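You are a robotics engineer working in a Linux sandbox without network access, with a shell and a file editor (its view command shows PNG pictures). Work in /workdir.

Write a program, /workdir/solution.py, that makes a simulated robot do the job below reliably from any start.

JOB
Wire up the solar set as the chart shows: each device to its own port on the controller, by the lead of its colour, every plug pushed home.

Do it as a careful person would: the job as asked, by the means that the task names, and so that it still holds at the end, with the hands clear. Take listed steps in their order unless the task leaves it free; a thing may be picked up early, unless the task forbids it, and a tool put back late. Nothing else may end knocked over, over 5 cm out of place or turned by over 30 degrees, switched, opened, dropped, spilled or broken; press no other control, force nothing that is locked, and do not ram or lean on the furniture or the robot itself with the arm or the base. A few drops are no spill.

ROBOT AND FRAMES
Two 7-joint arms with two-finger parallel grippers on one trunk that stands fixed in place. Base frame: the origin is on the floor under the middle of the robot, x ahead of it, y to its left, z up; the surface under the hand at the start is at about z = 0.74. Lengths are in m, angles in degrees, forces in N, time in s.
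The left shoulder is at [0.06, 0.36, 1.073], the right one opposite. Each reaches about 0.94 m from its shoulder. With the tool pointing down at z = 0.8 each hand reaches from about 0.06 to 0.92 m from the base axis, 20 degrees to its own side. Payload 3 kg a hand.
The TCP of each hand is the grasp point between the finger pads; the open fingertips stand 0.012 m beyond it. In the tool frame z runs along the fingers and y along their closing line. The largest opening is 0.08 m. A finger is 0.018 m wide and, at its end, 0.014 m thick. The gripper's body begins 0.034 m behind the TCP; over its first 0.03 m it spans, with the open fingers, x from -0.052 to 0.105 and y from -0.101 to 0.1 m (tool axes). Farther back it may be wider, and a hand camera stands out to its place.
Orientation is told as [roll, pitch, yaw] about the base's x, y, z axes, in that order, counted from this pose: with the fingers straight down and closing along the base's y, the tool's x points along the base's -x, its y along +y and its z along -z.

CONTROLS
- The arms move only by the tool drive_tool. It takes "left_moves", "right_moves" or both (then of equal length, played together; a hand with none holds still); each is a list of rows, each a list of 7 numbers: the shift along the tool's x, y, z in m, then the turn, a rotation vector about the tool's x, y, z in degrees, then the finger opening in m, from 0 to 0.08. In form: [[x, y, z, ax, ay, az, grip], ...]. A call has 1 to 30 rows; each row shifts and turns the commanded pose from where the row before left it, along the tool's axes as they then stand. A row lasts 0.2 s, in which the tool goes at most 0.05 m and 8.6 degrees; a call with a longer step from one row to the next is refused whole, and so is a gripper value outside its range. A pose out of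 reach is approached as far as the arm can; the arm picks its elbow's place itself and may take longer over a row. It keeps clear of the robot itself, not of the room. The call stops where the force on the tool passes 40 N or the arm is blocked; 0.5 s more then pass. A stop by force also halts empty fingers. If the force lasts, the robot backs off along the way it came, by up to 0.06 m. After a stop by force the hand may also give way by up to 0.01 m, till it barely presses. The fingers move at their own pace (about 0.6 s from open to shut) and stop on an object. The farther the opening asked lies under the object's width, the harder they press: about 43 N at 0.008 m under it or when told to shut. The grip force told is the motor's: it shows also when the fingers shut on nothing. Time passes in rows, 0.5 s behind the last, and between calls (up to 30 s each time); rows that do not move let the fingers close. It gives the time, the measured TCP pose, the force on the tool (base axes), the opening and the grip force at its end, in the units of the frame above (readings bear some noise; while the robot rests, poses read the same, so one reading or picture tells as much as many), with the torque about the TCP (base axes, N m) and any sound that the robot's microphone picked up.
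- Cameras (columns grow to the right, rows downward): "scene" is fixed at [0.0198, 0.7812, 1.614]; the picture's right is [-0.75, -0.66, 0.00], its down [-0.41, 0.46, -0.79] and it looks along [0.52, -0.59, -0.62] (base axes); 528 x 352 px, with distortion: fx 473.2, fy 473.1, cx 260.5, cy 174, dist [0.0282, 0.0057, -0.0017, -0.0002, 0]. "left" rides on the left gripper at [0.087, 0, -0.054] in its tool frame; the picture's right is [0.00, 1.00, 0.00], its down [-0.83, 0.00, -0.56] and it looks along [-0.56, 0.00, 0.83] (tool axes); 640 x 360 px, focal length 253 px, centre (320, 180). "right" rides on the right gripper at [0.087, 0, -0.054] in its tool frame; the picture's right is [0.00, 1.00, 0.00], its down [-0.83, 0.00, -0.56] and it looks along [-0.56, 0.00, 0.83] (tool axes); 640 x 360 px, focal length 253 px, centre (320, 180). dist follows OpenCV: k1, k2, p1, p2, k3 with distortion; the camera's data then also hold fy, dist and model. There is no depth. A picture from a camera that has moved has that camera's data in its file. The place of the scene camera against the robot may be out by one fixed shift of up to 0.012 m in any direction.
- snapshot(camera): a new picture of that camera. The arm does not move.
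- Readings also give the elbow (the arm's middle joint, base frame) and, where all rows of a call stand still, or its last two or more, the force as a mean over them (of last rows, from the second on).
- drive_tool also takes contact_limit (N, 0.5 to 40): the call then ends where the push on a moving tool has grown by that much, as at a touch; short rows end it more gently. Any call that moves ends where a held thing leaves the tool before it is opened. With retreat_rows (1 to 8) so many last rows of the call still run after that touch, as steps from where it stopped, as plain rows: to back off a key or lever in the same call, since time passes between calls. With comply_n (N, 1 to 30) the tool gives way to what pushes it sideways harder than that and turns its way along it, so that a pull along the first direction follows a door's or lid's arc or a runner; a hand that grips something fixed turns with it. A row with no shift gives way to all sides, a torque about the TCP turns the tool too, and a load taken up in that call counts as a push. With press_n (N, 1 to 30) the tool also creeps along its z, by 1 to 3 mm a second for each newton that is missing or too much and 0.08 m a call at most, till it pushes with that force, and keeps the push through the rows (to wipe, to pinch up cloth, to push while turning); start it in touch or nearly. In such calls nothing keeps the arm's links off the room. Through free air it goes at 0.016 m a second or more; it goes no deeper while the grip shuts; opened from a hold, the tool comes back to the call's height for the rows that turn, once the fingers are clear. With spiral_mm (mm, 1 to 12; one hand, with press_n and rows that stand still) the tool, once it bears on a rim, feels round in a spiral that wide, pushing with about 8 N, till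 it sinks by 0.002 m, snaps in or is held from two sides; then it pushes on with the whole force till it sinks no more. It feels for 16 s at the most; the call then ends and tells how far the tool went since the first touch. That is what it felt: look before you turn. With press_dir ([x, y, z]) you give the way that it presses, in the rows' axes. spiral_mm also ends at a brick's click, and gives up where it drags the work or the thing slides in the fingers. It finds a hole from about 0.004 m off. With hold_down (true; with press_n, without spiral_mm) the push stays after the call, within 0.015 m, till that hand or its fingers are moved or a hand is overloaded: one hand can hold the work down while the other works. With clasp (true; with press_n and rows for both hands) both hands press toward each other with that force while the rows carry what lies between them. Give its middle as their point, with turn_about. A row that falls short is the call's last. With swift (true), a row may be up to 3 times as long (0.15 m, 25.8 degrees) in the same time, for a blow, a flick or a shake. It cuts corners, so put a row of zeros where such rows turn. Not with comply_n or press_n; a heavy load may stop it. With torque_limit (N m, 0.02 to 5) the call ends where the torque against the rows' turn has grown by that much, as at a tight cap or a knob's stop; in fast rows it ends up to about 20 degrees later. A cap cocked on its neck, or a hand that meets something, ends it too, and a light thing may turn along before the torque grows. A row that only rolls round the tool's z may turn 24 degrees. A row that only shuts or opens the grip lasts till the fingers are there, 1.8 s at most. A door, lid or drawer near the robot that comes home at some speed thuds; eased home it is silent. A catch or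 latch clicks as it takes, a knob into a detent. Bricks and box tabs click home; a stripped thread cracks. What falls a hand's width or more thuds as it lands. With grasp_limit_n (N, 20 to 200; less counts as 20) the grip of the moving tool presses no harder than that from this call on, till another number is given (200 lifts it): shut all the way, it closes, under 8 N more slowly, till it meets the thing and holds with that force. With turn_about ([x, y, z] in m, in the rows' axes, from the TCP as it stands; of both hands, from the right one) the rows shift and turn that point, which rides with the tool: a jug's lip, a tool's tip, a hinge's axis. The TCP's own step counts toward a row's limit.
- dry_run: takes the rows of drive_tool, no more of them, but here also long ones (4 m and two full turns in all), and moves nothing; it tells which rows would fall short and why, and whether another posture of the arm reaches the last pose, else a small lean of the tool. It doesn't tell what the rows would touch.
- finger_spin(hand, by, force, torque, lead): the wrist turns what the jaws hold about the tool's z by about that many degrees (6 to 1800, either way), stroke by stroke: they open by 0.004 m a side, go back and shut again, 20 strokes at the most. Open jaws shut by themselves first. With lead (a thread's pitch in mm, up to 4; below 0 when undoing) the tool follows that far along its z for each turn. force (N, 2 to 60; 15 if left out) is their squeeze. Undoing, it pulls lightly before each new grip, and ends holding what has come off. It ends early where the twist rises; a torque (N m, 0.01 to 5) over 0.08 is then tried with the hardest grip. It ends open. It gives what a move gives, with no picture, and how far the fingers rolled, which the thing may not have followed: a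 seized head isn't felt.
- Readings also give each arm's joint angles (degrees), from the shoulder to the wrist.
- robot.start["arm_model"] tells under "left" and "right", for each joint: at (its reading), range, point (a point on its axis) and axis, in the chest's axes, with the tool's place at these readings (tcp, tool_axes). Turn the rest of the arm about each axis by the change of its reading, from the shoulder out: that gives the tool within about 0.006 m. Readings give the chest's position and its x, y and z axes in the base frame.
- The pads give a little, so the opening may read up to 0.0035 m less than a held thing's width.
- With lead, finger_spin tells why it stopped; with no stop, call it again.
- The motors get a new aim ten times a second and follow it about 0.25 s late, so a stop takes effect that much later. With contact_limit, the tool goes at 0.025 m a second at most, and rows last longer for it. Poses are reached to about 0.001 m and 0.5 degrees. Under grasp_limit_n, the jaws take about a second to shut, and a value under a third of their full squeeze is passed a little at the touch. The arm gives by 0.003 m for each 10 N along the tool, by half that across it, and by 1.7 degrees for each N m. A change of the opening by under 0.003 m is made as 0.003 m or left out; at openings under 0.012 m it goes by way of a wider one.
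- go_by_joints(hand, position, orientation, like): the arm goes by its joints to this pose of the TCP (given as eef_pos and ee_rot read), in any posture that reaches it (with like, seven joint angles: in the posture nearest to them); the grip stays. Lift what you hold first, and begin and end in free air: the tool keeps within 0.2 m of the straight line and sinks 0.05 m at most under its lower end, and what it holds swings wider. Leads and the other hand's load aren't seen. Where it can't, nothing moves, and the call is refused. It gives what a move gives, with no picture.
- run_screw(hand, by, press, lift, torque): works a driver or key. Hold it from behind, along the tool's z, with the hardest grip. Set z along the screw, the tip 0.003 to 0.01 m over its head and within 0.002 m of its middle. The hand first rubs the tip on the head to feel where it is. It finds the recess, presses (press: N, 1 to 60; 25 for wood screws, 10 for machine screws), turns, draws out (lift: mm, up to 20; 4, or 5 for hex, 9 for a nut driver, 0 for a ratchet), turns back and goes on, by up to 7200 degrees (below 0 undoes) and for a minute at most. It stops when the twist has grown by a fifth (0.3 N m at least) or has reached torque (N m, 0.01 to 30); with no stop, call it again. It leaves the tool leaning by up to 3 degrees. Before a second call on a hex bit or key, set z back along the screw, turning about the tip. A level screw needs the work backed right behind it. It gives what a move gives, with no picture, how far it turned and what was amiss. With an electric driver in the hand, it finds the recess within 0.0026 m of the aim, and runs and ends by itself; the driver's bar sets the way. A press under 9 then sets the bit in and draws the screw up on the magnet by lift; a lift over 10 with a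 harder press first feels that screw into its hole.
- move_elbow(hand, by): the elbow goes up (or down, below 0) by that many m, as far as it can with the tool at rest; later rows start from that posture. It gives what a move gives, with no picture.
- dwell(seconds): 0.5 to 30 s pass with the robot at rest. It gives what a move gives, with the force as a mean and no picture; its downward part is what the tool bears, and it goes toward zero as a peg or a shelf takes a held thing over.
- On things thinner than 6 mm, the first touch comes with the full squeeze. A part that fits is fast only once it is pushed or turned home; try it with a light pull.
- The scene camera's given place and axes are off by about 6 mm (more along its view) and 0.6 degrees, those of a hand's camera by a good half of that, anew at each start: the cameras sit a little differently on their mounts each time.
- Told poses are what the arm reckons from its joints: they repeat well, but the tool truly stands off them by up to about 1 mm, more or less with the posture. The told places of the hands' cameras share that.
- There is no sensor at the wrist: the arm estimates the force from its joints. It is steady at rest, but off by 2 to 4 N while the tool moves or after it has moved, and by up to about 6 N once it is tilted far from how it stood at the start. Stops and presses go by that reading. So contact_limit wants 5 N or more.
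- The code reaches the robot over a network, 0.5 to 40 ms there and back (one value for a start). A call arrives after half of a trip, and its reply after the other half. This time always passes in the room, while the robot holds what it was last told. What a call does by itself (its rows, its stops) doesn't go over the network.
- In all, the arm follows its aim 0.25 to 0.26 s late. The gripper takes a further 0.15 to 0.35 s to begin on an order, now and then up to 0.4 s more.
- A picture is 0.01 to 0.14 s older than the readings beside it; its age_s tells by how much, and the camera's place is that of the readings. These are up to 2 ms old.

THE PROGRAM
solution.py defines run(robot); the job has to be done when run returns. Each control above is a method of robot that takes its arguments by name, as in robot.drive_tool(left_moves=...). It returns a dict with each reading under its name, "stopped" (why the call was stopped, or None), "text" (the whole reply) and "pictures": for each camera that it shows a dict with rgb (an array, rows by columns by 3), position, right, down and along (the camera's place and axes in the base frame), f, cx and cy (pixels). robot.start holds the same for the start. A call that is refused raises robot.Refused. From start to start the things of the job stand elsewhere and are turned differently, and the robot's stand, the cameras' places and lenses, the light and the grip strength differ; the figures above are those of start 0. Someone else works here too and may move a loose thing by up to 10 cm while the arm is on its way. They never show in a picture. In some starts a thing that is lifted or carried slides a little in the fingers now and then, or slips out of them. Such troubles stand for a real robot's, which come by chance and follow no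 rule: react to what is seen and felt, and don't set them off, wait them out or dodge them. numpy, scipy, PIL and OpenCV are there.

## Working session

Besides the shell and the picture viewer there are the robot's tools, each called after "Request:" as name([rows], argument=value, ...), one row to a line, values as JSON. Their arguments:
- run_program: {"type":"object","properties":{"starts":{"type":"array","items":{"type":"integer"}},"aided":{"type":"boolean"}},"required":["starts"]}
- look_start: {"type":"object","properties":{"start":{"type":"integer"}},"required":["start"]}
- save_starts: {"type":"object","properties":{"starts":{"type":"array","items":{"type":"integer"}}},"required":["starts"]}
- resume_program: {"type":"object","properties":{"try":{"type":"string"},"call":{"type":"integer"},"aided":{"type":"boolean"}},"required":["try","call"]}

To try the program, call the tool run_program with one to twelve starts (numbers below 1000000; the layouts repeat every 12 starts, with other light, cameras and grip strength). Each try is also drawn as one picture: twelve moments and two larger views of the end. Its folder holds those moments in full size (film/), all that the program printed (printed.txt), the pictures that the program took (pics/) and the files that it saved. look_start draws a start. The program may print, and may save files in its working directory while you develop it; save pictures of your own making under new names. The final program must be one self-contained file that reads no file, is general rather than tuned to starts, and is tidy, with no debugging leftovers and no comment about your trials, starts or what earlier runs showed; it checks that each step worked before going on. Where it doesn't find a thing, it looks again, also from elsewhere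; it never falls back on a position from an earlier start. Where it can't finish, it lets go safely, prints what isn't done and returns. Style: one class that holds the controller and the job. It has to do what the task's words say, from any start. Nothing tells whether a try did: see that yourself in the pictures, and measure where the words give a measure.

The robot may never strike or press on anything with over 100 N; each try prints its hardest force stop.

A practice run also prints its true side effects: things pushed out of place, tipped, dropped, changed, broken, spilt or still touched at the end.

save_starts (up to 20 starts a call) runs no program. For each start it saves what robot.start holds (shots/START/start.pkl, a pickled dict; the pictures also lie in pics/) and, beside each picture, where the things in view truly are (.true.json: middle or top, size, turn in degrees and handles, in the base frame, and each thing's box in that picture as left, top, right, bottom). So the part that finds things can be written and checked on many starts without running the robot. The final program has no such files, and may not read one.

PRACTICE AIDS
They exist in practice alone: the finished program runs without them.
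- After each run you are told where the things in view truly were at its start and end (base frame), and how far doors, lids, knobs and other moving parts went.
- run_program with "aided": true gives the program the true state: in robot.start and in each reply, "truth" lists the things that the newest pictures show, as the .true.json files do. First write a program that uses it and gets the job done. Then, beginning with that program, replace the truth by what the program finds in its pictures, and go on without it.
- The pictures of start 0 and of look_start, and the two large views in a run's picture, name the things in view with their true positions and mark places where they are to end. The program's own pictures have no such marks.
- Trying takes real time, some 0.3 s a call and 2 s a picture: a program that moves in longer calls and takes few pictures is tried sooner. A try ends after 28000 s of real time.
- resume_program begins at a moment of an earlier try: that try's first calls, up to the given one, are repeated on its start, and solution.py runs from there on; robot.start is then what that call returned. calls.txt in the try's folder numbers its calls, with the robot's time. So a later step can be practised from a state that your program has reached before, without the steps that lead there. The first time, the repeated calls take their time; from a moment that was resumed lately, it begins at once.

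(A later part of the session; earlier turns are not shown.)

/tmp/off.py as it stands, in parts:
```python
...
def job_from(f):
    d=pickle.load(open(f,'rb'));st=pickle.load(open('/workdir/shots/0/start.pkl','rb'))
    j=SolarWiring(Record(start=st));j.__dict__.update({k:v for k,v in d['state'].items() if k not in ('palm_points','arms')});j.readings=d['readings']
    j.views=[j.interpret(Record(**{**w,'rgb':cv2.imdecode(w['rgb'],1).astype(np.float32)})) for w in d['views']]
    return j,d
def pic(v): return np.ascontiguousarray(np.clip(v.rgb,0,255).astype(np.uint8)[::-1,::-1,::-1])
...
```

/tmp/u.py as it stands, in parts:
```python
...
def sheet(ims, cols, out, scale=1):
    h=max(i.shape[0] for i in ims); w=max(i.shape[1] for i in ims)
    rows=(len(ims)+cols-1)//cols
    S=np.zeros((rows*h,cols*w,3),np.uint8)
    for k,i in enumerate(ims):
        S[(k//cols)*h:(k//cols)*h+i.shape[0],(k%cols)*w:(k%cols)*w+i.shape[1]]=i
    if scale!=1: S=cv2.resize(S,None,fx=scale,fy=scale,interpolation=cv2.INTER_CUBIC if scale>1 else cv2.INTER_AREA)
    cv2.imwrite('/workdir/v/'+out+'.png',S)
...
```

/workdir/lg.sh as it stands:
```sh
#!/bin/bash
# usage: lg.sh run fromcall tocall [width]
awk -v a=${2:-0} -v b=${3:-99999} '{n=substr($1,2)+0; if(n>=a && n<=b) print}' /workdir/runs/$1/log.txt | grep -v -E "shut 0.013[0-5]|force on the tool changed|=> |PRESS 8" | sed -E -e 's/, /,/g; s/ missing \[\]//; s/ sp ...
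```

```bash
cd /workdir && sed -n 420,660p src/b_job.py
```

```text
        shape = np.vstack([PLUG_BODY, PLUG_BODY[:4] * [0, 1, 1], [[PIN_TIP, 0, 0], [-TAIL, 0, 0], [-0.021, 0, 0]]])
        hard = np.vstack([np.full((1, 3), 9.0)] + [middle + shape @ axes.T for middle, axes in others])
        soft = [np.full((1, 3), 9.0)]
        for colour, points in self.cables.items():
            if plug is None or colour != plug.colour:
                soft.append(points)
            elif cable_stays:
                around_plug = np.array([[-0.04, 0.02, -0.012, 0.012, -0.02, 0.03]])
                soft.append(points[box_distance((points - plug.centre) @ plug.axes, around_plug) > 0])
        return Record(boxes=self.fixed_boxes(), hard=hard, soft=np.vstack(soft))

    def crowding(self, goal, things, opening, narrowest=2 * HALF_WIDTH):
        """A cost for how near a hand comes to things on its way down to a pose; infinite if it would hit one."""
        fingers = finger_boxes(narrowest, opening)
        palm, tips = (goal.position + points @ goal.axes.T for points in hand_outline(narrowest, opening))
        points = np.vstack([palm, tips])
        low, high = things.boxes[:, 0::2], things.boxes[:, 1::2]
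        near = things.boxes[((low < points.max(0) + 0.02) & (high > points.min(0) - 0.02)).all(1)]
        fixed = min(box_distance(points, near).min() if len(near) else 1.0, palm[:, 2].min() - self.table)
        if fixed < 0.004:
            return np.inf
        hard, soft = (points[np.linalg.norm(points - goal.position, axis=1) < 0.16] for points in (things.hard, things.soft))
        lifts = np.array([0.0, 0.012, 0.03, 0.06])[:, None, None] * UP
        plugs = box_distance((hard - goal.position - lifts) @ goal.axes, np.vstack([fingers, PALM])).min(initial=1.0)
        if plugs < 0.0005:
            return np.inf
        local = (soft - goal.position - lifts) @ goal.axes
        pinched = (box_distance(local[0], finger_boxes(0.0, opening)) < 0.001).sum()
        brushed = (box_distance(local, np.vstack([fingers, PALM])) < 0.003).any(0).sum()
        return (max(0.012 - fixed, 0) * 200 + max(0.006 - plugs, 0) * 300 + 0.6 * min(pinched, 12) + 0.35 * np.sqrt(brushed)
                + self.misgivings(goal))

    def misgivings(self, goal):
        """A cost for poses like those in which a step has failed."""
        return sum((np.linalg.norm(goal.position - failed.position) < 0.025)
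                   * (1 + 6 * np.exp(-(np.linalg.norm(goal.axes - failed.axes) / 0.35) ** 2)) for failed in self.failures)

    def grasp_pose(self, plug, tilt, turn, back, lift):
        """The pose that takes a plug by its sides. Without a turn, the camera is on the pin's side."""
        axis = plug.axes[:, 0]
        tilt += np.degrees(np.arcsin(-axis[2])) * np.sign(heading(turn)[0])
        position = plug.centre - back * axis + UP * (finger_drop(tilt) - HALF_WIDTH + lift)
        position[2] = max(position[2], self.table + finger_drop(tilt) + lift)
        return pose(position, bearing(-axis) + turn, tilt)

    def grasps(self, hand, plug, stances, backs):
        """The best way to take a plug in each stance (tilt, turn, cost), so far back from its middle (back, cost)."""
        things, best = self.obstacles(plug), []
        for tilt, turn, stance_cost in stances if plug.spill < DISTINCT else ():
            ways = []
            for (back, back_cost), skew, lift in itertools.product(backs, (0, 15, -15, 28, -28), (0.003, 0.0055)):
                style = (tilt, turn + skew, back, lift)
                goal = self.grasp_pose(plug, *style)
                cost = stance_cost + back_cost + (skew / 18) ** 2 + (lift - 0.003) * 300 + strain(hand, goal)
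                ways += [Record(cost=cost + (self.AJAR - opening) * 100, style=style, turn=turn, pose=goal,
                                opening=opening + 0.0004 * abs(skew)) for opening in (self.AJAR, 0.023)]
            best += cheapest(ways, lambda way: self.crowding(way.pose, things, way.opening), 1)
        return best

    def cable_grasps(self, hand, colour, plug):
        """The best ways in which a hand can take a cable near a loose plug, or else far from the seated one."""
        points, anchor, things, ways = self.cables[colour], self.anchor(colour), self.obstacles(), []
        slack = np.full(len(points), np.inf) if anchor is None else lengths_along(points, anchor)
        if plug:
            lengths = lengths_along(points, plug.centre - TAIL * plug.axes[:, 0] * (plug.spill < DISTINCT))
        else:
            lengths = min(slack[slack < np.inf].max(initial=0.0) + 0.08, CABLE_LENGTH) - slack
        for section in cable_sections(points, lengths):
            length = TAIL + lengths[section.index]
            cost = (2.2 if plug else 5.0) + 18 * length + 50 * max(0.33 - slack[section.index], 0)
            for turn, tilt in itertools.product((0, 180), (0, 15, -15)) if 0.045 < length < 0.25 else ():
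                goal = raised(pose(section.point, bearing(section.way) + turn, tilt), self.table + finger_drop(tilt) + 0.001)
                ways.append(Record(cost=cost + abs(tilt) / 20 + strain(hand, goal), style=None, turn=turn, pose=goal,
                                   opening=0.022, length=length, section=section))

        def crowding(way):
            local = (things.soft - way.section.point) @ plug_axes(way.section.way)
            others = Record(boxes=things.boxes, hard=things.hard, soft=things.soft[(np.abs(local) > [0.03, 0.008, 0.015]).any(1)])
            return self.crowding(way.pose, others, way.opening, 2 * CABLE_RADIUS)

        return cheapest(ways, crowding, 3)

    def pushes(self, hand, key, held, things):
        """The best poses in which a hand can push a held plug home, all turned differently."""
        options = []
        for yaw in range(-90, 91, 5):
            goal = upright_over(self.sockets[key], held, yaw, HALF_LENGTH - PIN_TIP)
            options.append(Record(cost=strain(hand, goal) + (yaw / 70) ** 2, pose=goal))
        best = []
        for push in cheapest(options, lambda option: self.crowding(option.pose, things, self.AJAR), len(options)):
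            if all(abs(push.pose.yaw - other.pose.yaw) > 15 for other in best):
                best.append(push)
        return best[:4]

    def anchor(self, colour):
        """Where this lead's cable leaves its seated plug, if it has one."""
        return next((self.sockets[key] + UP * (HALF_LENGTH + TAIL) for key in self.seated if key[0] == colour), None)

    def carry_route(self, hand, start, goal):
        return [self.above(hand, start, self.CARRY), self.above(hand, goal, self.CARRY), goal]

    def arm_cost(self, plan):
        """Lays out a plan's route, from taking up to setting down, and gives the cost of the best posture for it."""
        grasp = plan.way.pose
        plan.route = ([self.above(plan.hand, grasp, self.TRAVEL), grasp] + self.carry_route(plan.hand, grasp, plan.goal)
                      + [self.above(plan.hand, plan.goal, self.CLEAR)])
        cost = self.postures(plan.hand, plan.route)[0].cost
        return cost if cost < 8 + min(self.setbacks[plan.colour], 4) else np.inf

    def reaches(self, hand, goal):
        return self.postures(hand, [self.above(hand, goal, self.TRAVEL), goal])[0].cost < 12

    def plan_connection(self, colour):
        """The best way to take a plug of this colour as it lies and push it into the lead's next socket."""
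        key, plans = self.open_sockets(colour)[0], []
        for plug, hand in itertools.product(self.plugs[colour], HANDS):
            things = self.obstacles(plug, cable_stays=False)
            left_at_edge = sum(max(self.bench[0] + 0.09 - other.centre[0], 0)
                               for other in self.plugs[colour] if other is not plug)
            for way in self.grasps(hand, plug, *self.TO_CONNECT):
                for push in self.pushes(hand, key, as_held(plug, way.pose), things):
                    cost = way.cost + push.cost + 30 * left_at_edge + abs(wrapped(push.pose.yaw - way.pose.yaw)) / 120
                    plans.append(Record(cost=cost, hand=hand, colour=colour, plug=plug, way=way, key=key, goal=push.pose))
        return next(iter(cheapest(plans, self.arm_cost, 1)), None)

    def resting_places(self, colour, plug, origin):
        """Places and directions in which to lay a plug, each with a plan for connecting it from there."""
        things, key = self.obstacles(plug or Record(colour=colour), cable_stays=False), self.open_sockets(colour)[0]
        anchor, clutter = self.anchor(colour), np.vstack([things.hard, things.soft])
        pushes = {hand: [push for push in self.pushes(hand, key, USUAL_HOLD, things) if self.reaches(hand, push.pose)]
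                  for hand in HANDS}
        places = {hand: [] for hand in HANDS}
        for spot in level_grid(*(self.bench + CLEARING), self.table + HALF_WIDTH, 0.025).reshape(-1, 3):
            room, distance = np.linalg.norm((clutter - spot)[:, :2], axis=1).min(), np.linalg.norm(spot - origin)
            if anchor is None:
                natural, cost = bearing(plug.axes[:, 0]), 15 * distance
            else:
                span = np.linalg.norm((spot - anchor)[:2])
                natural, cost = bearing(spot - anchor), 4 * distance + 12 * abs(span - 0.28) + (np.inf if span > self.SPAN else 0)
            cost += 30 * max(0.07 - room, 0) + 25 * max(self.bench[0] + 0.11 - spot[0], 0) + 60 * max(0.05 - distance, 0)
            if room > 0.022 and box_distance(spot[None], things.boxes)[0] > 0.04 and cost < np.inf:
                for turn, hand in itertools.product((0, 25, -25, 50, -50, 80, -80), HANDS):
                    laid = Record(centre=spot, axes=plug_axes(heading(natural + turn)), hand=hand, pushes=pushes[hand],
                                  things=things)
                    laid.way = Record(pose=self.grasp_pose(laid, -45, 0, 0.007, 0.003))
                    onward = min((push.cost for push in laid.pushes), default=np.inf)
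                    laid.cost = cost + (turn / 40) ** 2 + 2 * strain(hand, laid.way.pose) + onward
                    places[hand].append(laid)
        return [laid for hand in HANDS
                for laid in cheapest(places[hand], lambda each: self.crowding(each.way.pose, things, 0.06), 100, 400)]

    def plan_transfer(self, colour):
        """The best way to move a plug of this colour to a better place, by its body or else by its cable."""
        plans = {hands: [] for hands in itertools.product(HANDS, HANDS)}
        for plug in self.plugs[colour] + [None]:
            ways = [(hand, way) for hand in HANDS
                    for way in self.cable_grasps(hand, colour, plug) + (self.grasps(hand, plug, *self.TO_MOVE) if plug else [])
                    if self.reaches(hand, way.pose)]
            for laid in self.resting_places(colour, plug, plug.centre if plug else ways[0][1].pose.position) if ways else ():
                for hand, way in ways:
                    if way.style:
                        goal = self.grasp_pose(laid, way.style[0], way.turn, way.style[2], way.style[3] + 0.001)
                    else:
                        axis = laid.axes[:, 0]
                        goal = pose(laid.centre - way.length * axis + 0.013 * UP, bearing(axis) + way.turn, way.pose.tilt)
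                    cost = way.cost + laid.cost + strain(hand, goal) + abs(wrapped(goal.yaw - way.pose.yaw)) / 90
                    plan = Record(cost=cost, hand=hand, colour=colour, plug=plug, way=way, laid=laid, goal=goal)
                    plans[hand, laid.hand].append(plan)

        def both_moves(plan):
            laid = plan.laid
            if not hasattr(laid, 'onward'):
                laid.onward = min(self.arm_cost(Record(hand=laid.hand, colour=colour, way=laid.way, goal=push.pose))
                                  for push in laid.pushes[:2])
            return laid.onward + self.arm_cost(plan) if laid.onward < np.inf else np.inf

        roomy = [cheapest(group, lambda plan: self.crowding(plan.goal, plan.laid.things, self.AJAR), 20, 400)
                 for group in plans.values()]
        return next(iter(cheapest(sum(roomy, []), both_moves, 1)), None)

    def plan_drag(self, colour):
        """The best way to slide a plug of this colour out into the open, with the shut fingers on its back."""
        plans = []
        for plug, angle in itertools.product(self.plugs[colour], range(0, 360, 30)):
            things = self.obstacles(plug)
            track = plug.centre + np.outer([0.02, 0.035, 0.05, 0.07], heading(angle))
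            room = np.minimum(box_distance(track, things.boxes), cdist(track, things.hard).min(1))
            astray = max(box_distance(track[-1], np.r_[self.bench + CLEARING, 0.0, 9.0][None]), 0.0)
            for hand, yaw, ahead in itertools.product(HANDS, range(-180, 180, 30), (0.0, 0.006)) if room.min() > 0.012 else ():
                start = pose(plug.centre + ahead * heading(angle) + UP * (HALF_WIDTH + finger_drop(0)), yaw, 0)
                goal = shifted(start, track[-1] - plug.centre)
                cost = 40 * np.maximum(0.06 - room, 0).mean() + 100 * (astray + ahead) + (yaw / 120) ** 2
                plans.append(Record(cost=cost + strain(hand, start) + strain(hand, goal), hand=hand, colour=colour, plug=plug,
                                    way=Record(pose=start, opening=0.0, style=None), goal=goal, things=things))

        def crowding(plan):
            along = course(plan.hand, [plan.goal, plan.way.pose], 0.04, 8) + [plan.goal]
            return max(self.crowding(each, plan.things, 0.0, 0.0) for each in along)

        return next(iter(cheapest(cheapest(plans, crowding, 16), self.arm_cost, 1)), None)

    # ------------------------------------------------------------------------------------------ handling

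    def fail(self, goal):
        self.failures.append(goal)
        return False

    def holds_plug(self, hand):
        return 0.0105 < self.readings[hand + '_opening'] < 0.0155

    def withdraw(self, hand):
        """Opens the fingers a little and takes the hand back and up. A cable that comes along on a finger is laid down again."""
        self.set_fingers(hand, max(self.opening[hand], self.AJAR - 0.003))
        here = self.where(hand)
        back = shifted(here, -0.04 * here.axes[:, 2])
        self.feel(hand, [back])
        self.rise(hand)
        for aside in (0.025, 0.04):
            side = hooked_finger(self.interpret(*self.photograph(hand)))
            if not side:
                break
            self.opening[hand] = 0.05
            self.feel(hand, [back, here] if here.position[2] < self.table + 0.03 else [back], 8)
            self.feel(hand, [shifted(self.where(hand), side * aside * here.axes[:, 1])], 8)
            self.rise(hand)
        self.rise(hand, self.CLEAR)

    def approach(self, plan):
        """Brings the open hand to just over its grasp, the other one out of the way."""
        hand, grasp = plan.hand, plan.way.pose
        self.park(*(other for other in HANDS if other != hand))
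        if not self.swing_to(hand, plan.route):
            return False
        self.opening[hand] = plan.way.opening + 0.012
        return self.move({hand: [self.above(hand, grasp, self.CARRY)]}) and self.feel(hand, [shifted(grasp, 0.045 * UP)])

    def grip(self, hand, grasp, opening):
        """Goes down around a plug or cable and shuts the fingers. True if the hand got there."""
        self.set_fingers(hand, opening)
        if not (self.feel(hand, [shifted(grasp, 0.03 * UP), grasp], 8, 0.004) or self.is_at(hand, grasp, 0.003)):
            return False
```

```bash
cd /workdir && sed -n 660,898p src/b_job.py; cat src/z_debug.py
```

```text
            return False
        self.set_fingers(hand, 0.0)
        return True

    def take_plug(self, plan):
        """Takes a plug after a close look at it, and lifts it. Gives how it sits in the hand, or None."""
        hand, plug = plan.hand, plan.plug
        seen = fit_plug([self.interpret(*self.photograph(hand))], plug.colour, plug.centre, plug.axes, LYING_SLACK)
        if seen.views and (seen.fill < 0.55 or seen.spill > DISTINCT + 0.05 or np.linalg.norm(seen.centre - plug.centre) > 0.012):
            return None
        if not self.grip(hand, self.grasp_pose(seen, *plan.way.style), plan.way.opening) or not self.holds_plug(hand):
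            return None
        held = as_held(seen, self.where(hand))
        self.feel(hand, [shifted(self.where(hand), 0.05 * UP)])
        if self.holds_plug(hand):
            return held
        self.set_down(hand, plan.way.pose)
        return None

    def points_forward(self, hand, colour, held):
        """Whether it is the pin, and not the cable, that sticks out of the fingers."""
        view = self.interpret(*self.photograph(hand))
        across = np.outer(np.linspace(-0.004, 0.004, 5), [0, 1, 0])
        beyond = held.centre + np.linspace(0.026, 0.04, 8)[:, None, None] * held.axis + across
        return sample(view, view.shares[colour], view.tool.position + beyond @ view.tool.axes.T).max(1).min() < 0.7

    def set_down(self, hand, goal):
        """Lowers what the hand holds to a pose near by, until it touches."""
        arrived = self.feel(hand, [shifted(goal, 0.02 * UP)])
        if arrived:
            self.feel(hand, [shifted(goal, 0.001 * UP)], 8, 0.004)
        return arrived

    def put_back(self, plan):
        """Lays whatever the hand still holds down where it was taken from."""
        if self.readings[plan.hand + '_opening'] > 0.0015:
            self.feel(plan.hand, self.carry_route(plan.hand, self.where(plan.hand), plan.way.pose)[:2])
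            self.set_down(plan.hand, plan.way.pose)

    def clear_socket(self, hand, over, sweep):
        """Feels for the top beside a socket and wipes cables off it with the pin. Gives the TCP's height at the touch."""
        level, top = attitude(over.yaw, 0), None
        for side in (1, -1, 1, -1):
            beside = shifted(over, level @ [0, 0.008 * side, 0])
            self.feel(hand, [raised(beside, over.position[2] + 0.009 if top is None else top + 0.003)], 8)
            self.rest()
            self.feel(hand, [shifted(beside, -0.009 * UP)], 5, 0.001)
            touch = self.where(hand).position[2]
            if top is not None and touch > top - 0.0012:
                return min(top, touch)
            top = touch
            middle = shifted(over, UP * (top + 0.001 - over.position[2]))
            turns = np.linspace(0, 3 * np.pi, 16)
            ring = np.column_stack([-0.016 * np.sin(turns), 0.011 * side * np.cos(turns), 0 * turns]) * sweep
            self.feel(hand, [shifted(self.where(hand), 0.001 * UP)] + [shifted(middle, level @ point) for point in ring], 10)
        return top

    def push_home(self, hand, tip, top):
        """Feels the pin into the hole and presses; unless it goes right down, it is rocked. True if the plug clicked in."""
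        def depth():
            return top - self.where(hand).position[2] if self.holds_plug(hand) else np.inf

        clicked = self.press(hand, self.PUSH, spiral_mm=5)
        if not 0.0025 < depth() < (0.0092 if clicked else 0.012):
            return clicked
        for rock in () if clicked else (0, 4, 4, -4, -4, -4, -4, 4, 4):
            clicked = self.press(hand, self.PUSH, rock, turn_about=tip.tolist())
            if clicked or self.readings['stopped'] or depth() > 0.012:
                break
        for rock in (4, -4, -4, 4) if clicked else ():
            self.press(hand, self.PUSH, rock, turn_about=tip.tolist())
            if self.readings['stopped'] or depth() > 0.013:
                break
        self.press(hand, self.LEAN)
        return clicked

    def insert(self, hand, key, held, yaw):
        """Pushes the held plug into the socket under it until it clicks and its shoulder is down. True if it is home."""
        over, ahead, tip = upright_over(self.sockets[key], held, yaw), heading(yaw), held.centre + PIN_TIP * held.axis
        nudges, jams = [0.0 * ahead, 0.004 * ahead, -0.008 * ahead], 0
        while jams < 2:
            top = self.clear_socket(hand, over, 1 + 0.5 * jams)
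            self.feel(hand, [shifted(over, UP * (top + 0.002 - over.position[2]))], 10)
            if not self.holds_plug(hand):
                break
            latched = self.latched
            clicked, here = self.push_home(hand, tip, top), self.where(hand)
            shift = here.position + here.axes @ tip - over.position - over.axes @ tip
            depth = top - over.position[2] - shift[2]
            if clicked and self.latched > latched and (depth > PIN_TIP - HALF_LENGTH - 0.0013 or jams):
                return True
            self.feel(hand, [raised(here, top + 0.012)], 38, 0.003)
            if self.latched > latched:
                return True
            if depth > 0.012 or not self.holds_plug(hand):
                break
            if depth > 0.0025:
                over, jams = shifted(over, shift * [1, 1, 0]), jams + 1
            elif nudges:
                over = shifted(over, nudges.pop(0))
            else:
                break
        return False

    def connect(self, plan):
        hand, yaw = plan.hand, plan.goal.yaw
        held = self.approach(plan) and self.take_plug(plan)
        if not held:
            return self.fail(plan.way.pose)
        if not self.points_forward(hand, plan.colour, held):
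            self.set_down(hand, plan.way.pose)
            return self.fail(plan.way.pose)
        over = upright_over(self.sockets[plan.key], held, yaw, 0.015)
        if self.feel(hand, self.carry_route(hand, self.where(hand), over)) and self.insert(hand, plan.key, held, yaw):
            self.seated[plan.key] = plug_axes(-UP, self.where(hand).axes[:, 1])
            return True
        self.put_back(plan)
        return self.fail(plan.goal)

    def transfer(self, plan):
        hand, way = plan.hand, plan.way
        if not self.approach(plan):
            return self.fail(way.pose)
        if way.style:
            taken, route = self.take_plug(plan), self.carry_route(hand, way.pose, plan.goal)[:2]
        else:
            taken = self.grip(hand, way.pose, way.opening) and 0.001 < self.readings[hand + '_opening'] < 0.0038
            height = np.clip(way.length + 0.03, 0.11, self.TRAVEL)
            over = shifted(plan.goal, plan.laid.axes[:, 0] * max(way.length - 0.05, 0))
            route = [self.above(hand, way.pose, height), self.above(hand, over, height)]
        if not taken:
            return self.fail(way.pose)
        if self.feel(hand, route) and self.set_down(hand, plan.goal):
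            return True
        self.put_back(plan)
        return self.fail(plan.goal)

    def drag(self, plan):
        hand, start = plan.hand, plan.way.pose
        if self.approach(plan):
            self.set_fingers(hand, 0.0)
            self.feel(hand, [shifted(start, 0.008 * UP)], 8)
            self.rest()
            self.feel(hand, [shifted(start, -0.008 * UP)], 5, 0.001)
            if self.is_at(hand, start, 0.0065):
                self.move({hand: [shifted(self.where(hand), plan.goal.position - start.position)]}, 0.004, press_n=5)
            self.feel(hand, [shifted(self.where(hand), 0.03 * UP)])
        return self.is_at(hand, shifted(plan.goal, 0.03 * UP), 0.03) or self.fail(start)

    def reseat(self, key):
        """Takes hold of a plug that stands in its socket and presses it home again."""
        seat = self.seated.pop(key)
        things, plans = self.obstacles(Record(colour=key[0]), cable_stays=False), []
        self.seated[key] = seat
        for hand, turn in itertools.product(HANDS, range(0, 360, 90)):
            goal = upright_over(self.sockets[key], USUAL_HOLD, bearing(seat[:, 1]) + turn, HALF_LENGTH - PIN_TIP + 0.003)
            plans.append(Record(cost=strain(hand, goal) + self.crowding(goal, things, 0.026), hand=hand, colour=key[0],
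                                way=Record(pose=goal, opening=0.026), goal=goal))
        for plan in cheapest(plans, self.arm_cost, 1):
            if self.approach(plan) and self.grip(plan.hand, plan.goal, plan.way.opening):
                if self.holds_plug(plan.hand):
                    self.press(plan.hand, self.PUSH)
                    self.press(plan.hand, self.LEAN)
                elif self.readings[plan.hand + '_opening'] < 0.006:
                    del self.seated[key]
            self.withdraw(plan.hand)

    # ------------------------------------------------------------------------------------------ the job

    def next_step(self, colour):
        """The plan for the next thing that this lead needs: the most direct one, unless that is awkward or hasn't led on."""
        best = None
        for planner, action, detour in ((self.plan_connection, self.connect, 0), (self.plan_transfer, self.transfer, 4),
                                        (self.plan_drag, self.drag, 9)):
            detour += self.habits[colour][action]
            plan = planner(colour) if not best or best.cost > detour + 5 else None
            if plan and (not best or plan.cost + detour < best.cost):
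                best, plan.cost, plan.action = plan, plan.cost + detour, action
        return best

    def advance(self, colour):
        """Does the next step for a lead, after a closer look unless the step is a plain one. True if it worked."""
        habits = self.habits[colour]
        plan = self.next_step(colour) if max(habits.values(), default=0) < 3 and self.plugs[colour] else None
        if not (plan and plan.way.style and plan.cost < 11.5):
            self.inspect((0.0, 0.04, -0.04)[self.setbacks[colour] % 3])
            plan = self.next_step(colour)
        if not plan:
            return False
        worked = plan.action(plan)
        if self.where(plan.hand).position[2] < self.table + self.CARRY or self.opening[plan.hand] == 0:
            self.withdraw(plan.hand)
        habits[plan.action] += 1 if worked else 3
        if worked:
            for action in list(habits) if plan.action == self.connect else [self.connect]:
                habits[action] = 0
        return worked

    def mend(self, suspect):
        """After a plug was heard to pop and still stands in its socket, presses one after another until it clicks."""
        for key in sorted(self.seated, key=lambda each: each[0] != suspect):
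            if self.latched < len(self.seated):
                self.reseat(key)
        self.latched = len(self.seated)

    def wire_up(self):
        """Looks, does one step, and looks again, until every socket holds its plug."""
        colour = None
        for _ in range(45):
            self.survey()
            if self.latched < len(self.seated):
                self.mend(colour)
                continue
            self.latched, todo = len(self.seated), self.agenda()
            if not todo or min(self.setbacks[each] for each in todo) > 11:
                return
            colour = todo[0]
            if not self.advance(colour):
                self.setbacks[colour] += 1

    def finish(self):
        """Lets go, clears the hands and tells what isn't done."""
        for hand in HANDS:
            if self.opening[hand] == 0:
                self.withdraw(hand)
        if self.centre is not None:
            self.park(*HANDS)
        missing = [f'{colour} lead at the {CHART[colour] if end == "device" else "controller"}'
                   for colour in COLOURS for _, end in self.open_sockets(colour)]
        print('Not done: ' + ', '.join(missing) if missing else 'All five leads are plugged in.')


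def run(robot):
    job = SolarWiring(robot)
    try:
        if job.find_controller() and job.measure_set():
            job.wire_up()
    finally:
        job.finish()


# ======================================================================= practice only
import pickle, time, traceback
np.set_printoptions(precision=4, suppress=True, linewidth=200)
class Tap:
    def __init__(s, robot):
        s.r = robot; s.start = robot.start; s.Refused = robot.Refused; s.n = 0; s.t = 0.0; s.truth = robot.start.get('truth'); s.pics = 0
    def __getattr__(s, name):
        def call(**kw):
            try: r = getattr(s.r, name)(**kw)
            except s.r.Refused as e:
                log('    REFUSED', name, {k: np.round(v, 3).tolist() if not isinstance(v, str) else v for k, v in kw.items() if 'moves' not in k}, str(e)[:260].replace('\n', ' ')); raise
            t0 = s.t; s.n += 1; s.t = r.get('t', s.t)
            if name == 'snapshot': s.truth = r.get('truth'); s.pics += 1
            if kw.get('press_n', 0) > 6:
                h = [k for k in kw if 'moves' in k][0][:-6]; T = r['text']
                log('    SPIRAL' if 'spiral_mm' in kw else f'    PRESS {kw["press_n"]} rock {kw[h + "_moves"][0][4] * 4}', f'{s.t - t0:.1f}s', 'depth', mm(TOP[0] - r[h + '_eef_pos'][2]), 'went', [l.split(':')[1] for l in T.split('\n') if 'first touch:' in l], T.partition('heard')[2].partition('\n')[0], 'F', r[h + '_wrist_force'], 'rot', mm((np.array(r[h + '_ee_rot']) - s.last[h + '_ee_rot']) / 1000), str(r.get('stopped')).partition('):')[2][:50])
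            elif (r.get('stopped') and kw.get('contact_limit') != 5) or 'heard' in r['text']:
                log('   ', name, {k: v for k, v in kw.items() if k in ('contact_limit', 'press_n', 'hand')}, 'STOP', str(r.get('stopped'))[:110], [l[:90] for l in r['text'].split('\n') if 'heard' in l or 'first touch' in l])
            if name != 'snapshot': s.last = r
            return r
        return call
def log(*a):
    with open('log.txt', 'a') as f: f.write(f'[{TAP.n} {TAP.t:.0f}s] ' + ' '.join(str(x) for x in a) + '\n')
def mm(v): return np.round(np.asarray(v) * 1000, 1).tolist()
_fit = fit_plug
def fit_plug(*a):
    global LASTFIT
    LASTFIT = _fit(*a); return LASTFIT
LAST = []
_hooked = hooked_finger
def hooked_finger(v):
    r = _hooked(v)
    if r: log('   HOOKED', r); STEPS.append('H'); cv2.imwrite(f'x{TAP.n:04d}_hooked.jpg', v.rgb[::-1, ::-1, ::-1].astype(np.uint8))
    return r
class Debug(SolarWiring):
    def rel(s, p): return np.round((np.asarray(p) - np.r_[s.centre[:2], s.table]) * 1000).astype(int).tolist()
    def true(s, colour, near):
        c = [np.array(t['centre']) for t in TAP.truth or [] if t['name'] == colour + ' plug']
        return min(c, key=lambda x: np.linalg.norm(x - near)) if c else None
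    def keep(s, tag, views, **extra):
        d = dict(state={k: v for k, v in s.__dict__.items() if k not in ('robot', 'views', 'readings', 'arms', 'habits')}, truth=TAP.truth, readings={k: v for k, v in s.readings.items() if k not in ('pictures', 'arm_model', 'truth')},
                 views=[{**{k: v for k, v in w.__dict__.items() if k not in ('shares', 'cover', 'lookalike', 'foreign')}, 'rgb': cv2.imencode('.png', w.rgb.astype(np.uint8))[1]} for w in views], **extra)
        pickle.dump(d, open(f'k{TAP.n:04d}_{tag}.pkl', 'wb'))
    def shots(s, h, tag):
        ims = [TAP.snapshot(camera=c)['pictures'][c]['rgb'][::-1 if c != 'scene' else 1, ::-1 if c != 'scene' else 1, ::-1][:352] for c in (h, 'scene')]
        cv2.imwrite(f'x{TAP.n:04d}_{tag}.jpg', np.hstack(ims))
    def photograph(s, *h):
        LAST[:] = super().photograph(*h); return list(LAST)
    def move(s, routes, step=0.045, **kw):
        ok = super().move(routes, step, **kw)
        if not ok and kw.get('contact_limit') != 5:
            for h, g in routes.items():
                w = s.where(h); log('   move failed', h, 'off', mm(w.position - g[-1].position), round(w.yaw - g[-1].yaw), round(w.tilt - g[-1].tilt), 'goal', s.rel(g[-1].position) if s.centre is not None else '', round(g[-1].yaw), 'F', s.readings[h + '_wrist_force'], 'q', np.round(s.readings[h + '_joint angles']).astype(int).tolist())
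        return ok
    def swing_to(s, h, route):
        ok = super().swing_to(h, route)
        if not ok: log('   swing failed', h, route[0].position, round(route[0].yaw), round(route[0].tilt))
        return ok
    def measure_set(s):
        ok = super().measure_set(); log('set', ok, s.centre, {k[0]: s.rel(v) for k, v in s.sockets.items() if k[1] == 'device'}); return ok
    def survey(s, *a, **k):
        before = set(s.seated); super().survey(*a, **k); s.keep('survey', s.views)
        if before - set(s.seated): log('UNSEATED', before - set(s.seated))
        log('SURVEY', ' '.join(f'{c[0]}{s.rel(p.centre)}@{bearing(p.axes[:, 0]):.0f}' for c in COLOURS for p in s.plugs[c]), 'missing', [c for c in COLOURS if len(s.plugs[c]) < len(s.open_sockets(c))])
    def inspect(s, *a):
        super().inspect(*a); s.keep('tour', s.views); STEPS.append('T')
        log('TOUR', ' '.join(f'{c[0]}{s.rel(p.centre)}@{bearing(p.axes[:, 0]):.0f}' + (f'/{p.axes[2, 0]:.1f}' if abs(p.axes[2, 0]) > 0.2 else '') for c in COLOURS for p in s.plugs[c]), 'missing', [c for c in COLOURS if len(s.plugs[c]) < len(s.open_sockets(c))])
    def advance(s, colour):
        if len([x for x in STEPS if x not in 'TH']) >= 32: raise RuntimeError('too many steps')
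        r = super().advance(colour); log('=>', colour, r); STEPS.append(colour[0] + {True: '+', False: '-', None: '?'}[r] + KIND.pop() if KIND else colour[0] + '?'); return r
    def connect(s, p):
        KIND[:] = ['']; log('CONNECT', p.key, p.hand, s.rel(p.plug.centre), 'style', p.way.style, round(p.way.opening, 3), f'gcost {p.way.cost:.1f} cost {p.cost:.1f} yaw {p.way.pose.yaw:.0f}->{p.goal.yaw:.0f}'); return super().connect(p)
    def transfer(s, p):
        KIND[:] = ['t' if p.way.style else 'c']; log('TRANSFER', p.colour, p.hand, s.rel(p.plug.centre) if p.plug else None, 'style', p.way.style or f'cable {p.way.length:.3f} at {s.rel(p.way.pose.position)}', 'to', s.rel(p.laid.centre), f'@{bearing(p.laid.axes[:, 0]):.0f} gcost {p.way.cost:.1f} cost {p.cost:.1f}'); return super().transfer(p)
    def drag(s, p):
        KIND[:] = ['d']; log('DRAG', p.colour, p.hand, s.rel(p.plug.centre), 'from', s.rel(p.way.pose.position), round(p.goal.yaw), 'to', s.rel(p.goal.position), f'cost {p.cost:.1f}'); return super().drag(p)
    def reseat(s, key):
        log('RESEAT', key, s.latched, len(s.seated)); TOP[:] = TOP or [0, None]; STEPS.append('reseat'); super().reseat(key); log('   after', s.latched, len(s.seated))
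    def set_fingers(s, h, o):
        w = super().set_fingers(h, o)
        if o == 0: log('   shut', w, s.readings[h + '_finger_force'])
        return w
    def take_plug(s, p):
        r = super().take_plug(p)
        if not r: log('   take failed', f'fill {LASTFIT.fill:.2f} spill {LASTFIT.spill:.2f}', mm(LASTFIT.centre - p.plug.centre)); s.keep('takefail', LAST, plug=p.plug)
        return r
    def points_forward(s, h, colour, held):
        r = super().points_forward(h, colour, held); w = s.where(h); t = s.true(colour, w.position); A = plug_axes(held.axis, (0, 1, 0)); f = LASTFIT
        log('   held', r, mm(held.centre @ A), 'true', None if t is None else mm((t - w.position) @ w.axes @ A), f'fill {f.fill:.2f} spill {f.spill:.2f} open {s.readings[h + "_opening"]}')
        s.keep('held', LAST, colour=colour, held=held, hand=h); return r
    def feel(s, h, goals, limit=SolarWiring.SNAG, step=0.02):
        r = super().feel(h, goals, limit, step)
        if limit == 5: TOUCH.append(s.where(h).position[2])
        elif not r and limit >= 10: s.shots(h, 'snag')
        return r
    def clear_socket(s, h, over, sweep):
        TOUCH[:] = []; t0 = TAP.t; top = super().clear_socket(h, over, sweep); log('   touches', mm(np.array(TOUCH) - over.position[2]), f'{TAP.t - t0:.0f}s'); TOP[:] = [top, over]; return top
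    def insert(s, h, key, held, yaw):
        t0 = TAP.t; r = super().insert(h, key, held, yaw); w = s.where(h)
        log('   insert', r, 'depth', mm(TOP[0] - w.position[2]), 'off', mm((w.position - upright_over(s.sockets[key], held, yaw).position) @ attitude(yaw, 0) * [-1, 1, -1]), f'{TAP.t - t0:.0f}s', 'F', s.readings[h + '_wrist_force'])
        if not r: s.keep('insertfail', s.photograph(h), key=key, held=held, hand=h)
        return r
STEPS, KIND, TOUCH, TOP = [], [], [], []
_run, SolarWiring = run, Debug
def run(robot):
    global TAP
    TAP = Tap(robot); t = time.time()
    try: _run(TAP)
    except Exception: log(traceback.format_exc()); print(traceback.format_exc()[-600:])
    print(' '.join(STEPS), f'{TAP.t:.0f}s real {time.time() - t:.0f}s')
```

```bash
cd /workdir && for s in 48 49 50 51 52 53 54 55 56 57 58 59; do echo -n "$s thud:$(grep -c thud runs/029_start$s/log.txt) pop:$(grep -c pop runs/029_start$s/log.txt) "; grep -v '^$' runs/029_start$s/printed.txt | tail -1 | cut -c1-200; done; ./lg.sh 029_start54 0 99999 150 | grep -E "CONNECT|TRANSFER|DRAG|insert False|take failed|held False|heard|thud|swing|HOOK|shut" | cut -c1-150 | head -80
```

```text
48 thud:0 pop:0 w+ w+ T b+t b+ T b-t T b+c T b+ r+ r+t r+ g+ T g+t g+ y+ y+t y+ 1982s real 2987s
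49 thud:0 pop:0 g+ g+t g+ b+ T b+t b+ r+ r+t r+ T y+ T y+t y+ T w+ T w+t w+ 1914s real 2809s
50 thud:0 pop:0 w+ w+ g+ g+ b+ b+t b+ r+t r+ r+ y+ y+t y+ 1394s real 2220s
51 thud:0 pop:0 w+ w+t w+ g+ g+t g+ b+ T b+t b+ r+ r+ y+ y+ 1467s real 2290s
52 thud:0 pop:0 w+ w+ g+ g+ b+ T b+ r+ r+ T y+t y+ y+t y+ 1505s real 2318s
53 thud:0 pop:0 w+ T w+ g+ g+t g+ r+ r+ b+ b+ y+ y+t y+ 1359s real 2214s
54 thud:0 pop:0 w+ w+ g+ g+ b+ b+t b+ r+ r+t r+ y- T y+t T y+d T y+c y- T y- T y-t T y- T y+d T y+ y+t y+ 2531s real 3272s
55 thud:0 pop:0 w+ T w+t w+ g+ g+ b+ b+t b+ r+t r+ T r+ y+ y+t y+t y+ 1676s real 2778s
56 thud:1 pop:0 w+ w+t w+ b+ T b+ r+ r- T r- T r-t T r- g+ T g- T H H g-c T g+c T g+ T y+d T y+d T y-d T y+ T y+t y+ T r+ 3145s real 4783s
57 thud:0 pop:0 w+ w+ g+ g+t g+ T b+c b+ T b+t b+ r+ r+ y+ y+ 1570s real 2340s
58 thud:0 pop:0 w+ T w+t w+ g+ g+t g+ T b+c b+ T b+c T b-t T b+d T b+t T b+ r- T r+c r+ r- T r+c r+ y+ y+t y+ 2661s real 3443s
59 thud:0 pop:0 w+ w+t w+ g+ g+t g+ T b+ T b+c b+ r+ T r+t r+ y+ y+t y+ 1825s real 2814s
64 CONNECT ('white','port') right [25,-221,7] style (-45,0,0.01,0.003) 0.03 gcost 2.8 cost 5.1 yaw -89->-40
102 CONNECT ('white','device') right [-46,-201,7] style (-40,28,0.007,0.003) 0.041 gcost 3.8 cost 8.6 yaw 48->60
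147 CONNECT ('green','port') right [-119,170,7] style (-45,0,0.01,0.003) 0.03 gcost 1.8 cost 3.7 yaw 119->55
185 CONNECT ('green','device') right [-29,221,7] style (-40,0,0.007,0.003) 0.03 gcost 4.1 cost 10.1 yaw -107->35
224 CONNECT ('blue','port') left [61,214,7] style (-45,15,0.007,0.003) 0.036 gcost 2.2 cost 6.9 yaw 100->-15
269 TRANSFER blue left [0,212,7] style (-20,0,0.004,0.003) to [-80,270,7] @107 gcost 0.0 cost 7.6
298 CONNECT ('blue','device') right [-82,270,7] style (-45,0,0.007,0.003) 0.03 gcost 0.2 cost 2.2 yaw -58->-40
344 CONNECT ('red','port') right [-128,52,7] style (-45,0,0.01,0.003) 0.03 gcost 2.3 cost 4.3 yaw 126->-10
383 TRANSFER red left [-97,70,7] style (15,-15,0.004,0.003) to [-80,345,7] @107 gcost 1.3 cost 9.6
392 shut 0.013 43.3
412 CONNECT ('red','device') left [-81,346,7] style (-45,0,0.007,0.003) 0.03 gcost 0.2 cost 2.1 yaw -64->-40
457 CONNECT ('yellow','port') right [-154,-109,7] style (-50,-15,0.007,0.003) 0.036 gcost 4.2 cost 10.2 yaw -68->0
465 take failed fill 1.00 [-0.4,0.7,0.0]
523 TRANSFER yellow right [-106,-91,7] style (0,15,0.004,0.003) to [-80,-180,7] @126 gcost 0.9 cost 11.1
531 shut 0.013 42.9
593 DRAG yellow right [-99,-162,7] from [-99,-162,26] 90 to [-64,-223,26] cost 10.4
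597 shut 0.0 32.8
660 TRANSFER yellow right [-104,-180,7] style cable 0.105 at [-6,-200,13] to [-80,-230,7] @175 gcost 4.4 cost 14.9
666 shut 0.0031 43.2
685 CONNECT ('yellow','port') right [-7,-235,12] style (-45,-15,0.007,0.003) 0.036 gcost 1.6 cost 5.4 yaw -16->0
694 shut 0.0029 43.0
694 take failed fill 0.78 [-0.5,0.8,-0.1]
752 CONNECT ('yellow','port') right [-49,-225,7] style (-45,-15,0.01,0.003) 0.036 gcost 3.9 cost 9.8 yaw -26->0
757 take failed fill 0.70 spill 0.54 [-12.0,3.3,-0.0]
815 TRANSFER yellow right [50,-240,7] style (-20,0,0.004,0.003) to [20,-280,7] @20 gcost 0.0 cost 12.5
823 shut 0.0052 42.9
823 take failed fill 0.79 spill 0.10 [0.8,0.5,-0.0]
881 CONNECT ('yellow','port') right [51,-237,7] style (-45,15,0.007,0.0055) 0.036 gcost 2.9 cost 14.2 yaw 189->0
889 shut 0.0029 43.1
889 take failed fill 0.78 spill 0.10 [0.3,0.2,-0.0]
947 DRAG yellow right [-68,-222,8] from [-68,-222,27] -60 to [-33,-282,27] cost 11.4
951 shut 0.0 30.1
1014 CONNECT ('yellow','port') right [-69,-248,7] style (-45,0,0.007,0.0055) 0.023 gcost 12.8 cost 16.0 yaw 10->0
1051 TRANSFER yellow right [-91,-192,7] style (-20,0,0.004,0.003) to [-80,295,7] @133 gcost 0.0 cost 9.8
1060 shut 0.013 43.0
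1081 CONNECT ('yellow','device') left [-82,303,7] style (-45,15,0.007,0.003) 0.036 gcost 0.9 cost 2.7 yaw -32->-40
```

```bash
cd /workdir && ./lg.sh 029_start56 0 99999 150 | grep -E "CONNECT|TRANSFER|DRAG|insert False|take failed|held False|heard|thud|swing|HOOK|shut|move failed" | cut -c1-150 | head -100
```

```text
64 CONNECT ('white','port') right [-11,-199,7] style (-45,0,0.007,0.003) 0.023 gcost 2.0 cost 4.0 yaw -77->-45
102 TRANSFER white right [57,-174,7] style (0,180,0.004,0.003) to [45,-330,7] @-56 gcost 0.8 cost 10.1
111 shut 0.0129 44.3
131 CONNECT ('white','device') right [44,-334,7] style (-45,0,0.007,0.003) 0.03 gcost 1.7 cost 4.5 yaw 125->60
169 CONNECT ('blue','port') left [9,229,7] style (-45,0,0.007,0.003) 0.03 gcost 2.0 cost 4.5 yaw 105->-25
249 CONNECT ('blue','device') right [100,223,7] style (-45,28,0.007,0.003) 0.041 gcost 4.4 cost 8.2 yaw 157->20
287 CONNECT ('red','port') right [-120,101,7] style (-45,0,0.01,0.003) 0.03 gcost 2.4 cost 5.5 yaw 80->-10
325 CONNECT ('red','device') right [-193,108,22] style (-45,0,0.007,0.003) 0.03 gcost 0.7 cost 2.3 yaw 77->20
334 shut 0.0 34.2
334 take failed fill 0.98 [-1.1,2.8,0.2]
392 CONNECT ('red','device') right [-193,110,20] style (-45,15,0.007,0.003) 0.036 gcost 3.5 cost 8.3 yaw 92->20
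400 shut 0.0 34.0
400 take failed fill 0.99 [-0.6,1.8,0.2]
458 TRANSFER red right [-193,109,19] style (-20,0,0.004,0.003) to [-80,345,7] @107 gcost 2.4 cost 11.3
466 shut 0.0 34.5
466 take failed fill 0.83 [-1.6,-2.0,-0.2]
524 CONNECT ('red','device') right [-193,109,20] style (-45,-28,0.007,0.003) 0.041 gcost 5.6 cost 13.2 yaw 49->20
532 shut 0.0 25.9
532 take failed fill 0.99 [-1.7,2.5,0.2]
548 CONNECT ('green','port') right [-142,188,7] style (-45,-15,0.007,0.0055) 0.036 gcost 1.8 cost 5.9 yaw -9->15
628 CONNECT ('green','device') right [119,60,18] style (-40,15,0.004,0.003) 0.036 gcost 8.1 cost 12.7 yaw -76->0
636 shut 0.0129 43.9
663 insert False depth -6.2 off [-3.7,3.9,12.2] 75s F [3.0,0.9,-1.9]
668 move failed right off [1.2,1.5,14.2] 0 0 goal [119,57,30] -76 F [1.2,0.4,0.1]
726 TRANSFER green right [111,67,20] style cable 0.085 at [88,63,61] to [-5,245,7] @66 gcost 10.7 cost 21.8
732 shut 0.0026 43.6
733 move failed right off [3.6,-9.4,-1.3] -1 -1 goal [-26,199,115] 66 F [0.6,-6.1,-1.1]
743 HOOKED -1
748 HOOKED -1
804 TRANSFER green right [55,-23,29] style cable 0.157 at [88,22,88] to [45,-355,7] @-80 gcost 12.7 cost 25.2
810 shut 0.002 43.7
822 {} STOP None ['heard: thud']
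871 CONNECT ('green','device') right [-135,-71,21] style (-40,0,0.007,0.0055) 0.03 gcost 2.1 cost 5.2 yaw 93->30
879 shut 0.0129 44.3
950 DRAG yellow right [-98,-70,7] from [-98,-70,26] 30 to [-98,0,26] cost 9.9
954 shut 0.0 33.9
1017 DRAG yellow right [-140,-82,7] from [-140,-82,26] 0 to [-105,-143,26] cost 10.5
1021 shut 0.0 32.9
1084 DRAG yellow right [-124,-107,7] from [-124,-107,26] 30 to [-89,-168,26] cost 11.5
1088 shut 0.0 32.2
1092 move failed right off [-28.5,53.0,0.0] 0 0 goal [-90,-168,26] 30 F [0.1,0.4,0.4]
1151 CONNECT ('yellow','port') right [-123,-111,7] style (-50,0,0.007,0.0055) 0.03 gcost 3.2 cost 17.0 yaw -87->5
1159 shut 0.0129 43.7
1230 TRANSFER yellow left [-96,-29,7] style (15,15,-0.006,0.003) to [-80,320,7] @106 gcost 3.2 cost 11.0
1259 CONNECT ('yellow','device') left [-78,315,7] style (-45,0,0.007,0.003) 0.03 gcost 0.7 cost 2.7 yaw -70->0
1339 CONNECT ('red','device') right [-151,65,10] style (-40,0,0.007,0.003) 0.03 gcost 0.5 cost 10.7 yaw -16->-5
```

```bash
cd /workdir && cat dev/v2.py dev/off.py; ls runs/029_start56 | head -60; ./lg.sh 029_start56 315 400 220
```

```text
from off import *
ims=[]
for f in sys.argv[1:]:
    r,k=f.split(':');j,d=job_from(glob.glob(f'/workdir/runs/{r}/k{int(k):04d}*')[0])
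    V=j.views
    if len(V)==4: j.overview=lambda *a:V;j.survey()
    else: j.find_leads(j.bench + BEHIND, np.arange(0.0, 0.09, 0.009))
    for c in COLOURS:
        for p in j.plugs[c]: print(c,rel(j,p.centre),round(bearing(p.axes[:,0])),f'fill {p.fill:.2f} spill {p.spill:.2f} tail {p.tail:.2f} views {p.views}')
    im,P=topmap(j,0.0016)
    ims+=[im]+[pic(v) for v in j.views[:5]]
sheet(ims,3,'a')
import sys,pickle,glob,time; sys.path.insert(0,'/workdir')
import importlib.util
src=open('/workdir/src/a_head.py').read()+open('/workdir/src/b_job.py').read()
exec(compile(src,'job','exec'),globals())
from u import sheet
np.set_printoptions(precision=4, suppress=True, linewidth=200)
def mm(v): return np.round(np.asarray(v) * 1000, 1).tolist()
def rel(s,p): return np.round((np.asarray(p) - np.r_[s.centre[:2], s.table]) * 1000).astype(int).tolist()
def job_from(f):
    d=pickle.load(open(f,'rb'));st=pickle.load(open('/workdir/shots/0/start.pkl','rb'))
    j=SolarWiring(Record(start=st));j.__dict__.update({k:v for k,v in d['state'].items() if k not in ('palm_points','arms')});j.readings=d['readings']
    j.views=[j.interpret(Record(**{**w,'rgb':cv2.imdecode(w['rgb'],1).astype(np.float32)})) for w in d['views']]
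    return j,d
def pic(v): return np.ascontiguousarray(np.clip(v.rgb,0,255).astype(np.uint8)[::-1,::-1,::-1])
BGR=dict(red=(0,0,255),yellow=(0,255,255),blue=(255,80,0),white=(255,255,255),green=(0,255,0))
def topmap(j,res=0.0015):
    x0,y0=j.centre[0]+0.27,j.centre[1]+0.5;im=np.full((int(0.49/res),int(1/res),3),60,np.uint8)
    P=lambda p:(int((y0-p[1])/res),int((x0-p[0])/res))
    for b,_ in j.solids: cv2.rectangle(im,P(b[[0,2]]),P(b[[1,3]]),(120,120,120),1)
    for k,s in j.sockets.items(): cv2.circle(im,P(s),7,BGR[k[0]],-1 if k in j.seated else 1)
    for c,pts in j.cables.items():
        for p in pts[np.argsort(pts[:,2])]: cv2.circle(im,P(p),1,tuple(int(x*(0.5 if p[2]<j.table+0.008 else 1)) for x in BGR[c]),-1)
    for c,ps in j.plugs.items():
        for p in ps: cv2.arrowedLine(im,P(p.centre-0.02*p.axes[:,0]),P(p.centre+0.03*p.axes[:,0]),(255,0,255),1,tipLength=0.3)
    return im,P
def files(run,tag=''): return sorted(glob.glob(f'/workdir/runs/{run}/k*{tag}*.pkl'))
calls.txt
film
film.png
k0064_survey.pkl
k0076_held.pkl
k0102_survey.pkl
k0131_survey.pkl
k0143_held.pkl
k0169_survey.pkl
k0181_held.pkl
k0207_survey.pkl
k0249_tour.pkl
k0260_held.pkl
k0287_survey.pkl
k0299_held.pkl
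k0325_survey.pkl
k0334_takefail.pkl
k0350_survey.pkl
k0392_tour.pkl
k0400_takefail.pkl
k0416_survey.pkl
k0458_tour.pkl
k0466_takefail.pkl
k0482_survey.pkl
k0524_tour.pkl
k0532_takefail.pkl
k0548_survey.pkl
k0560_held.pkl
k0586_survey.pkl
k0628_tour.pkl
k0639_held.pkl
k0665_insertfail.pkl
k0684_survey.pkl
k0726_tour.pkl
k0762_survey.pkl
k0804_tour.pkl
k0829_survey.pkl
k0871_tour.pkl
k0882_held.pkl
k0908_survey.pkl
k0950_tour.pkl
k0975_survey.pkl
k1017_tour.pkl
k1042_survey.pkl
k1084_tour.pkl
k1109_survey.pkl
k1151_tour.pkl
k1162_held.pkl
k1188_survey.pkl
k1230_tour.pkl
k1259_survey.pkl
k1271_held.pkl
k1297_survey.pkl
k1339_tour.pkl
k1350_held.pkl
k1376_survey.pkl
log.txt
pics
printed.txt
solution.py
325 SURVEY r[-193,108,22]@-103 y[-139,-83,7]@110 y[-97,-70,7]@110 g[-142,188,7]@-174 g[128,58,15]@149
325 CONNECT ('red','device') right [-193,108,22] style (-45,0,0.007,0.003) 0.03 gcost 0.7 cost 2.3 yaw 77->20
334 shut 0.0 34.2
334 take failed fill 0.98 [-1.1,2.8,0.2]
350 SURVEY r[-193,108,23]@-103 y[-139,-83,7]@110 y[-97,-70,7]@110 g[-142,188,7]@-174 g[117,56,26]@145
392 TOUR r[-193,110,20]@-103 y[-97,-70,7]@112 y[-140,-83,7]@111 g[-142,189,7]@-174 g[123,58,20]@87/-0.6
392 CONNECT ('red','device') right [-193,110,20] style (-45,15,0.007,0.003) 0.036 gcost 3.5 cost 8.3 yaw 92->20
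400 shut 0.0 34.0
400 take failed fill 0.99 [-0.6,1.8,0.2]
```

```bash
cd /workdir/dev && export OMP_NUM_THREADS=1 OPENBLAS_NUM_THREADS=1 && cat > tf.py <<'E'
from off import *
ims=[]
for f in sys.argv[1:]:
    r,k=f.split(':');j,d=job_from(glob.glob(f'/workdir/runs/{r}/k{int(k):04d}*')[0])
    ims+=[pic(v) for v in j.views]
sheet(ims,3,'a')
E
python3 tf.py 029_start56:325 029_start56:334 029_start56:466
```

```text
(no output)
```

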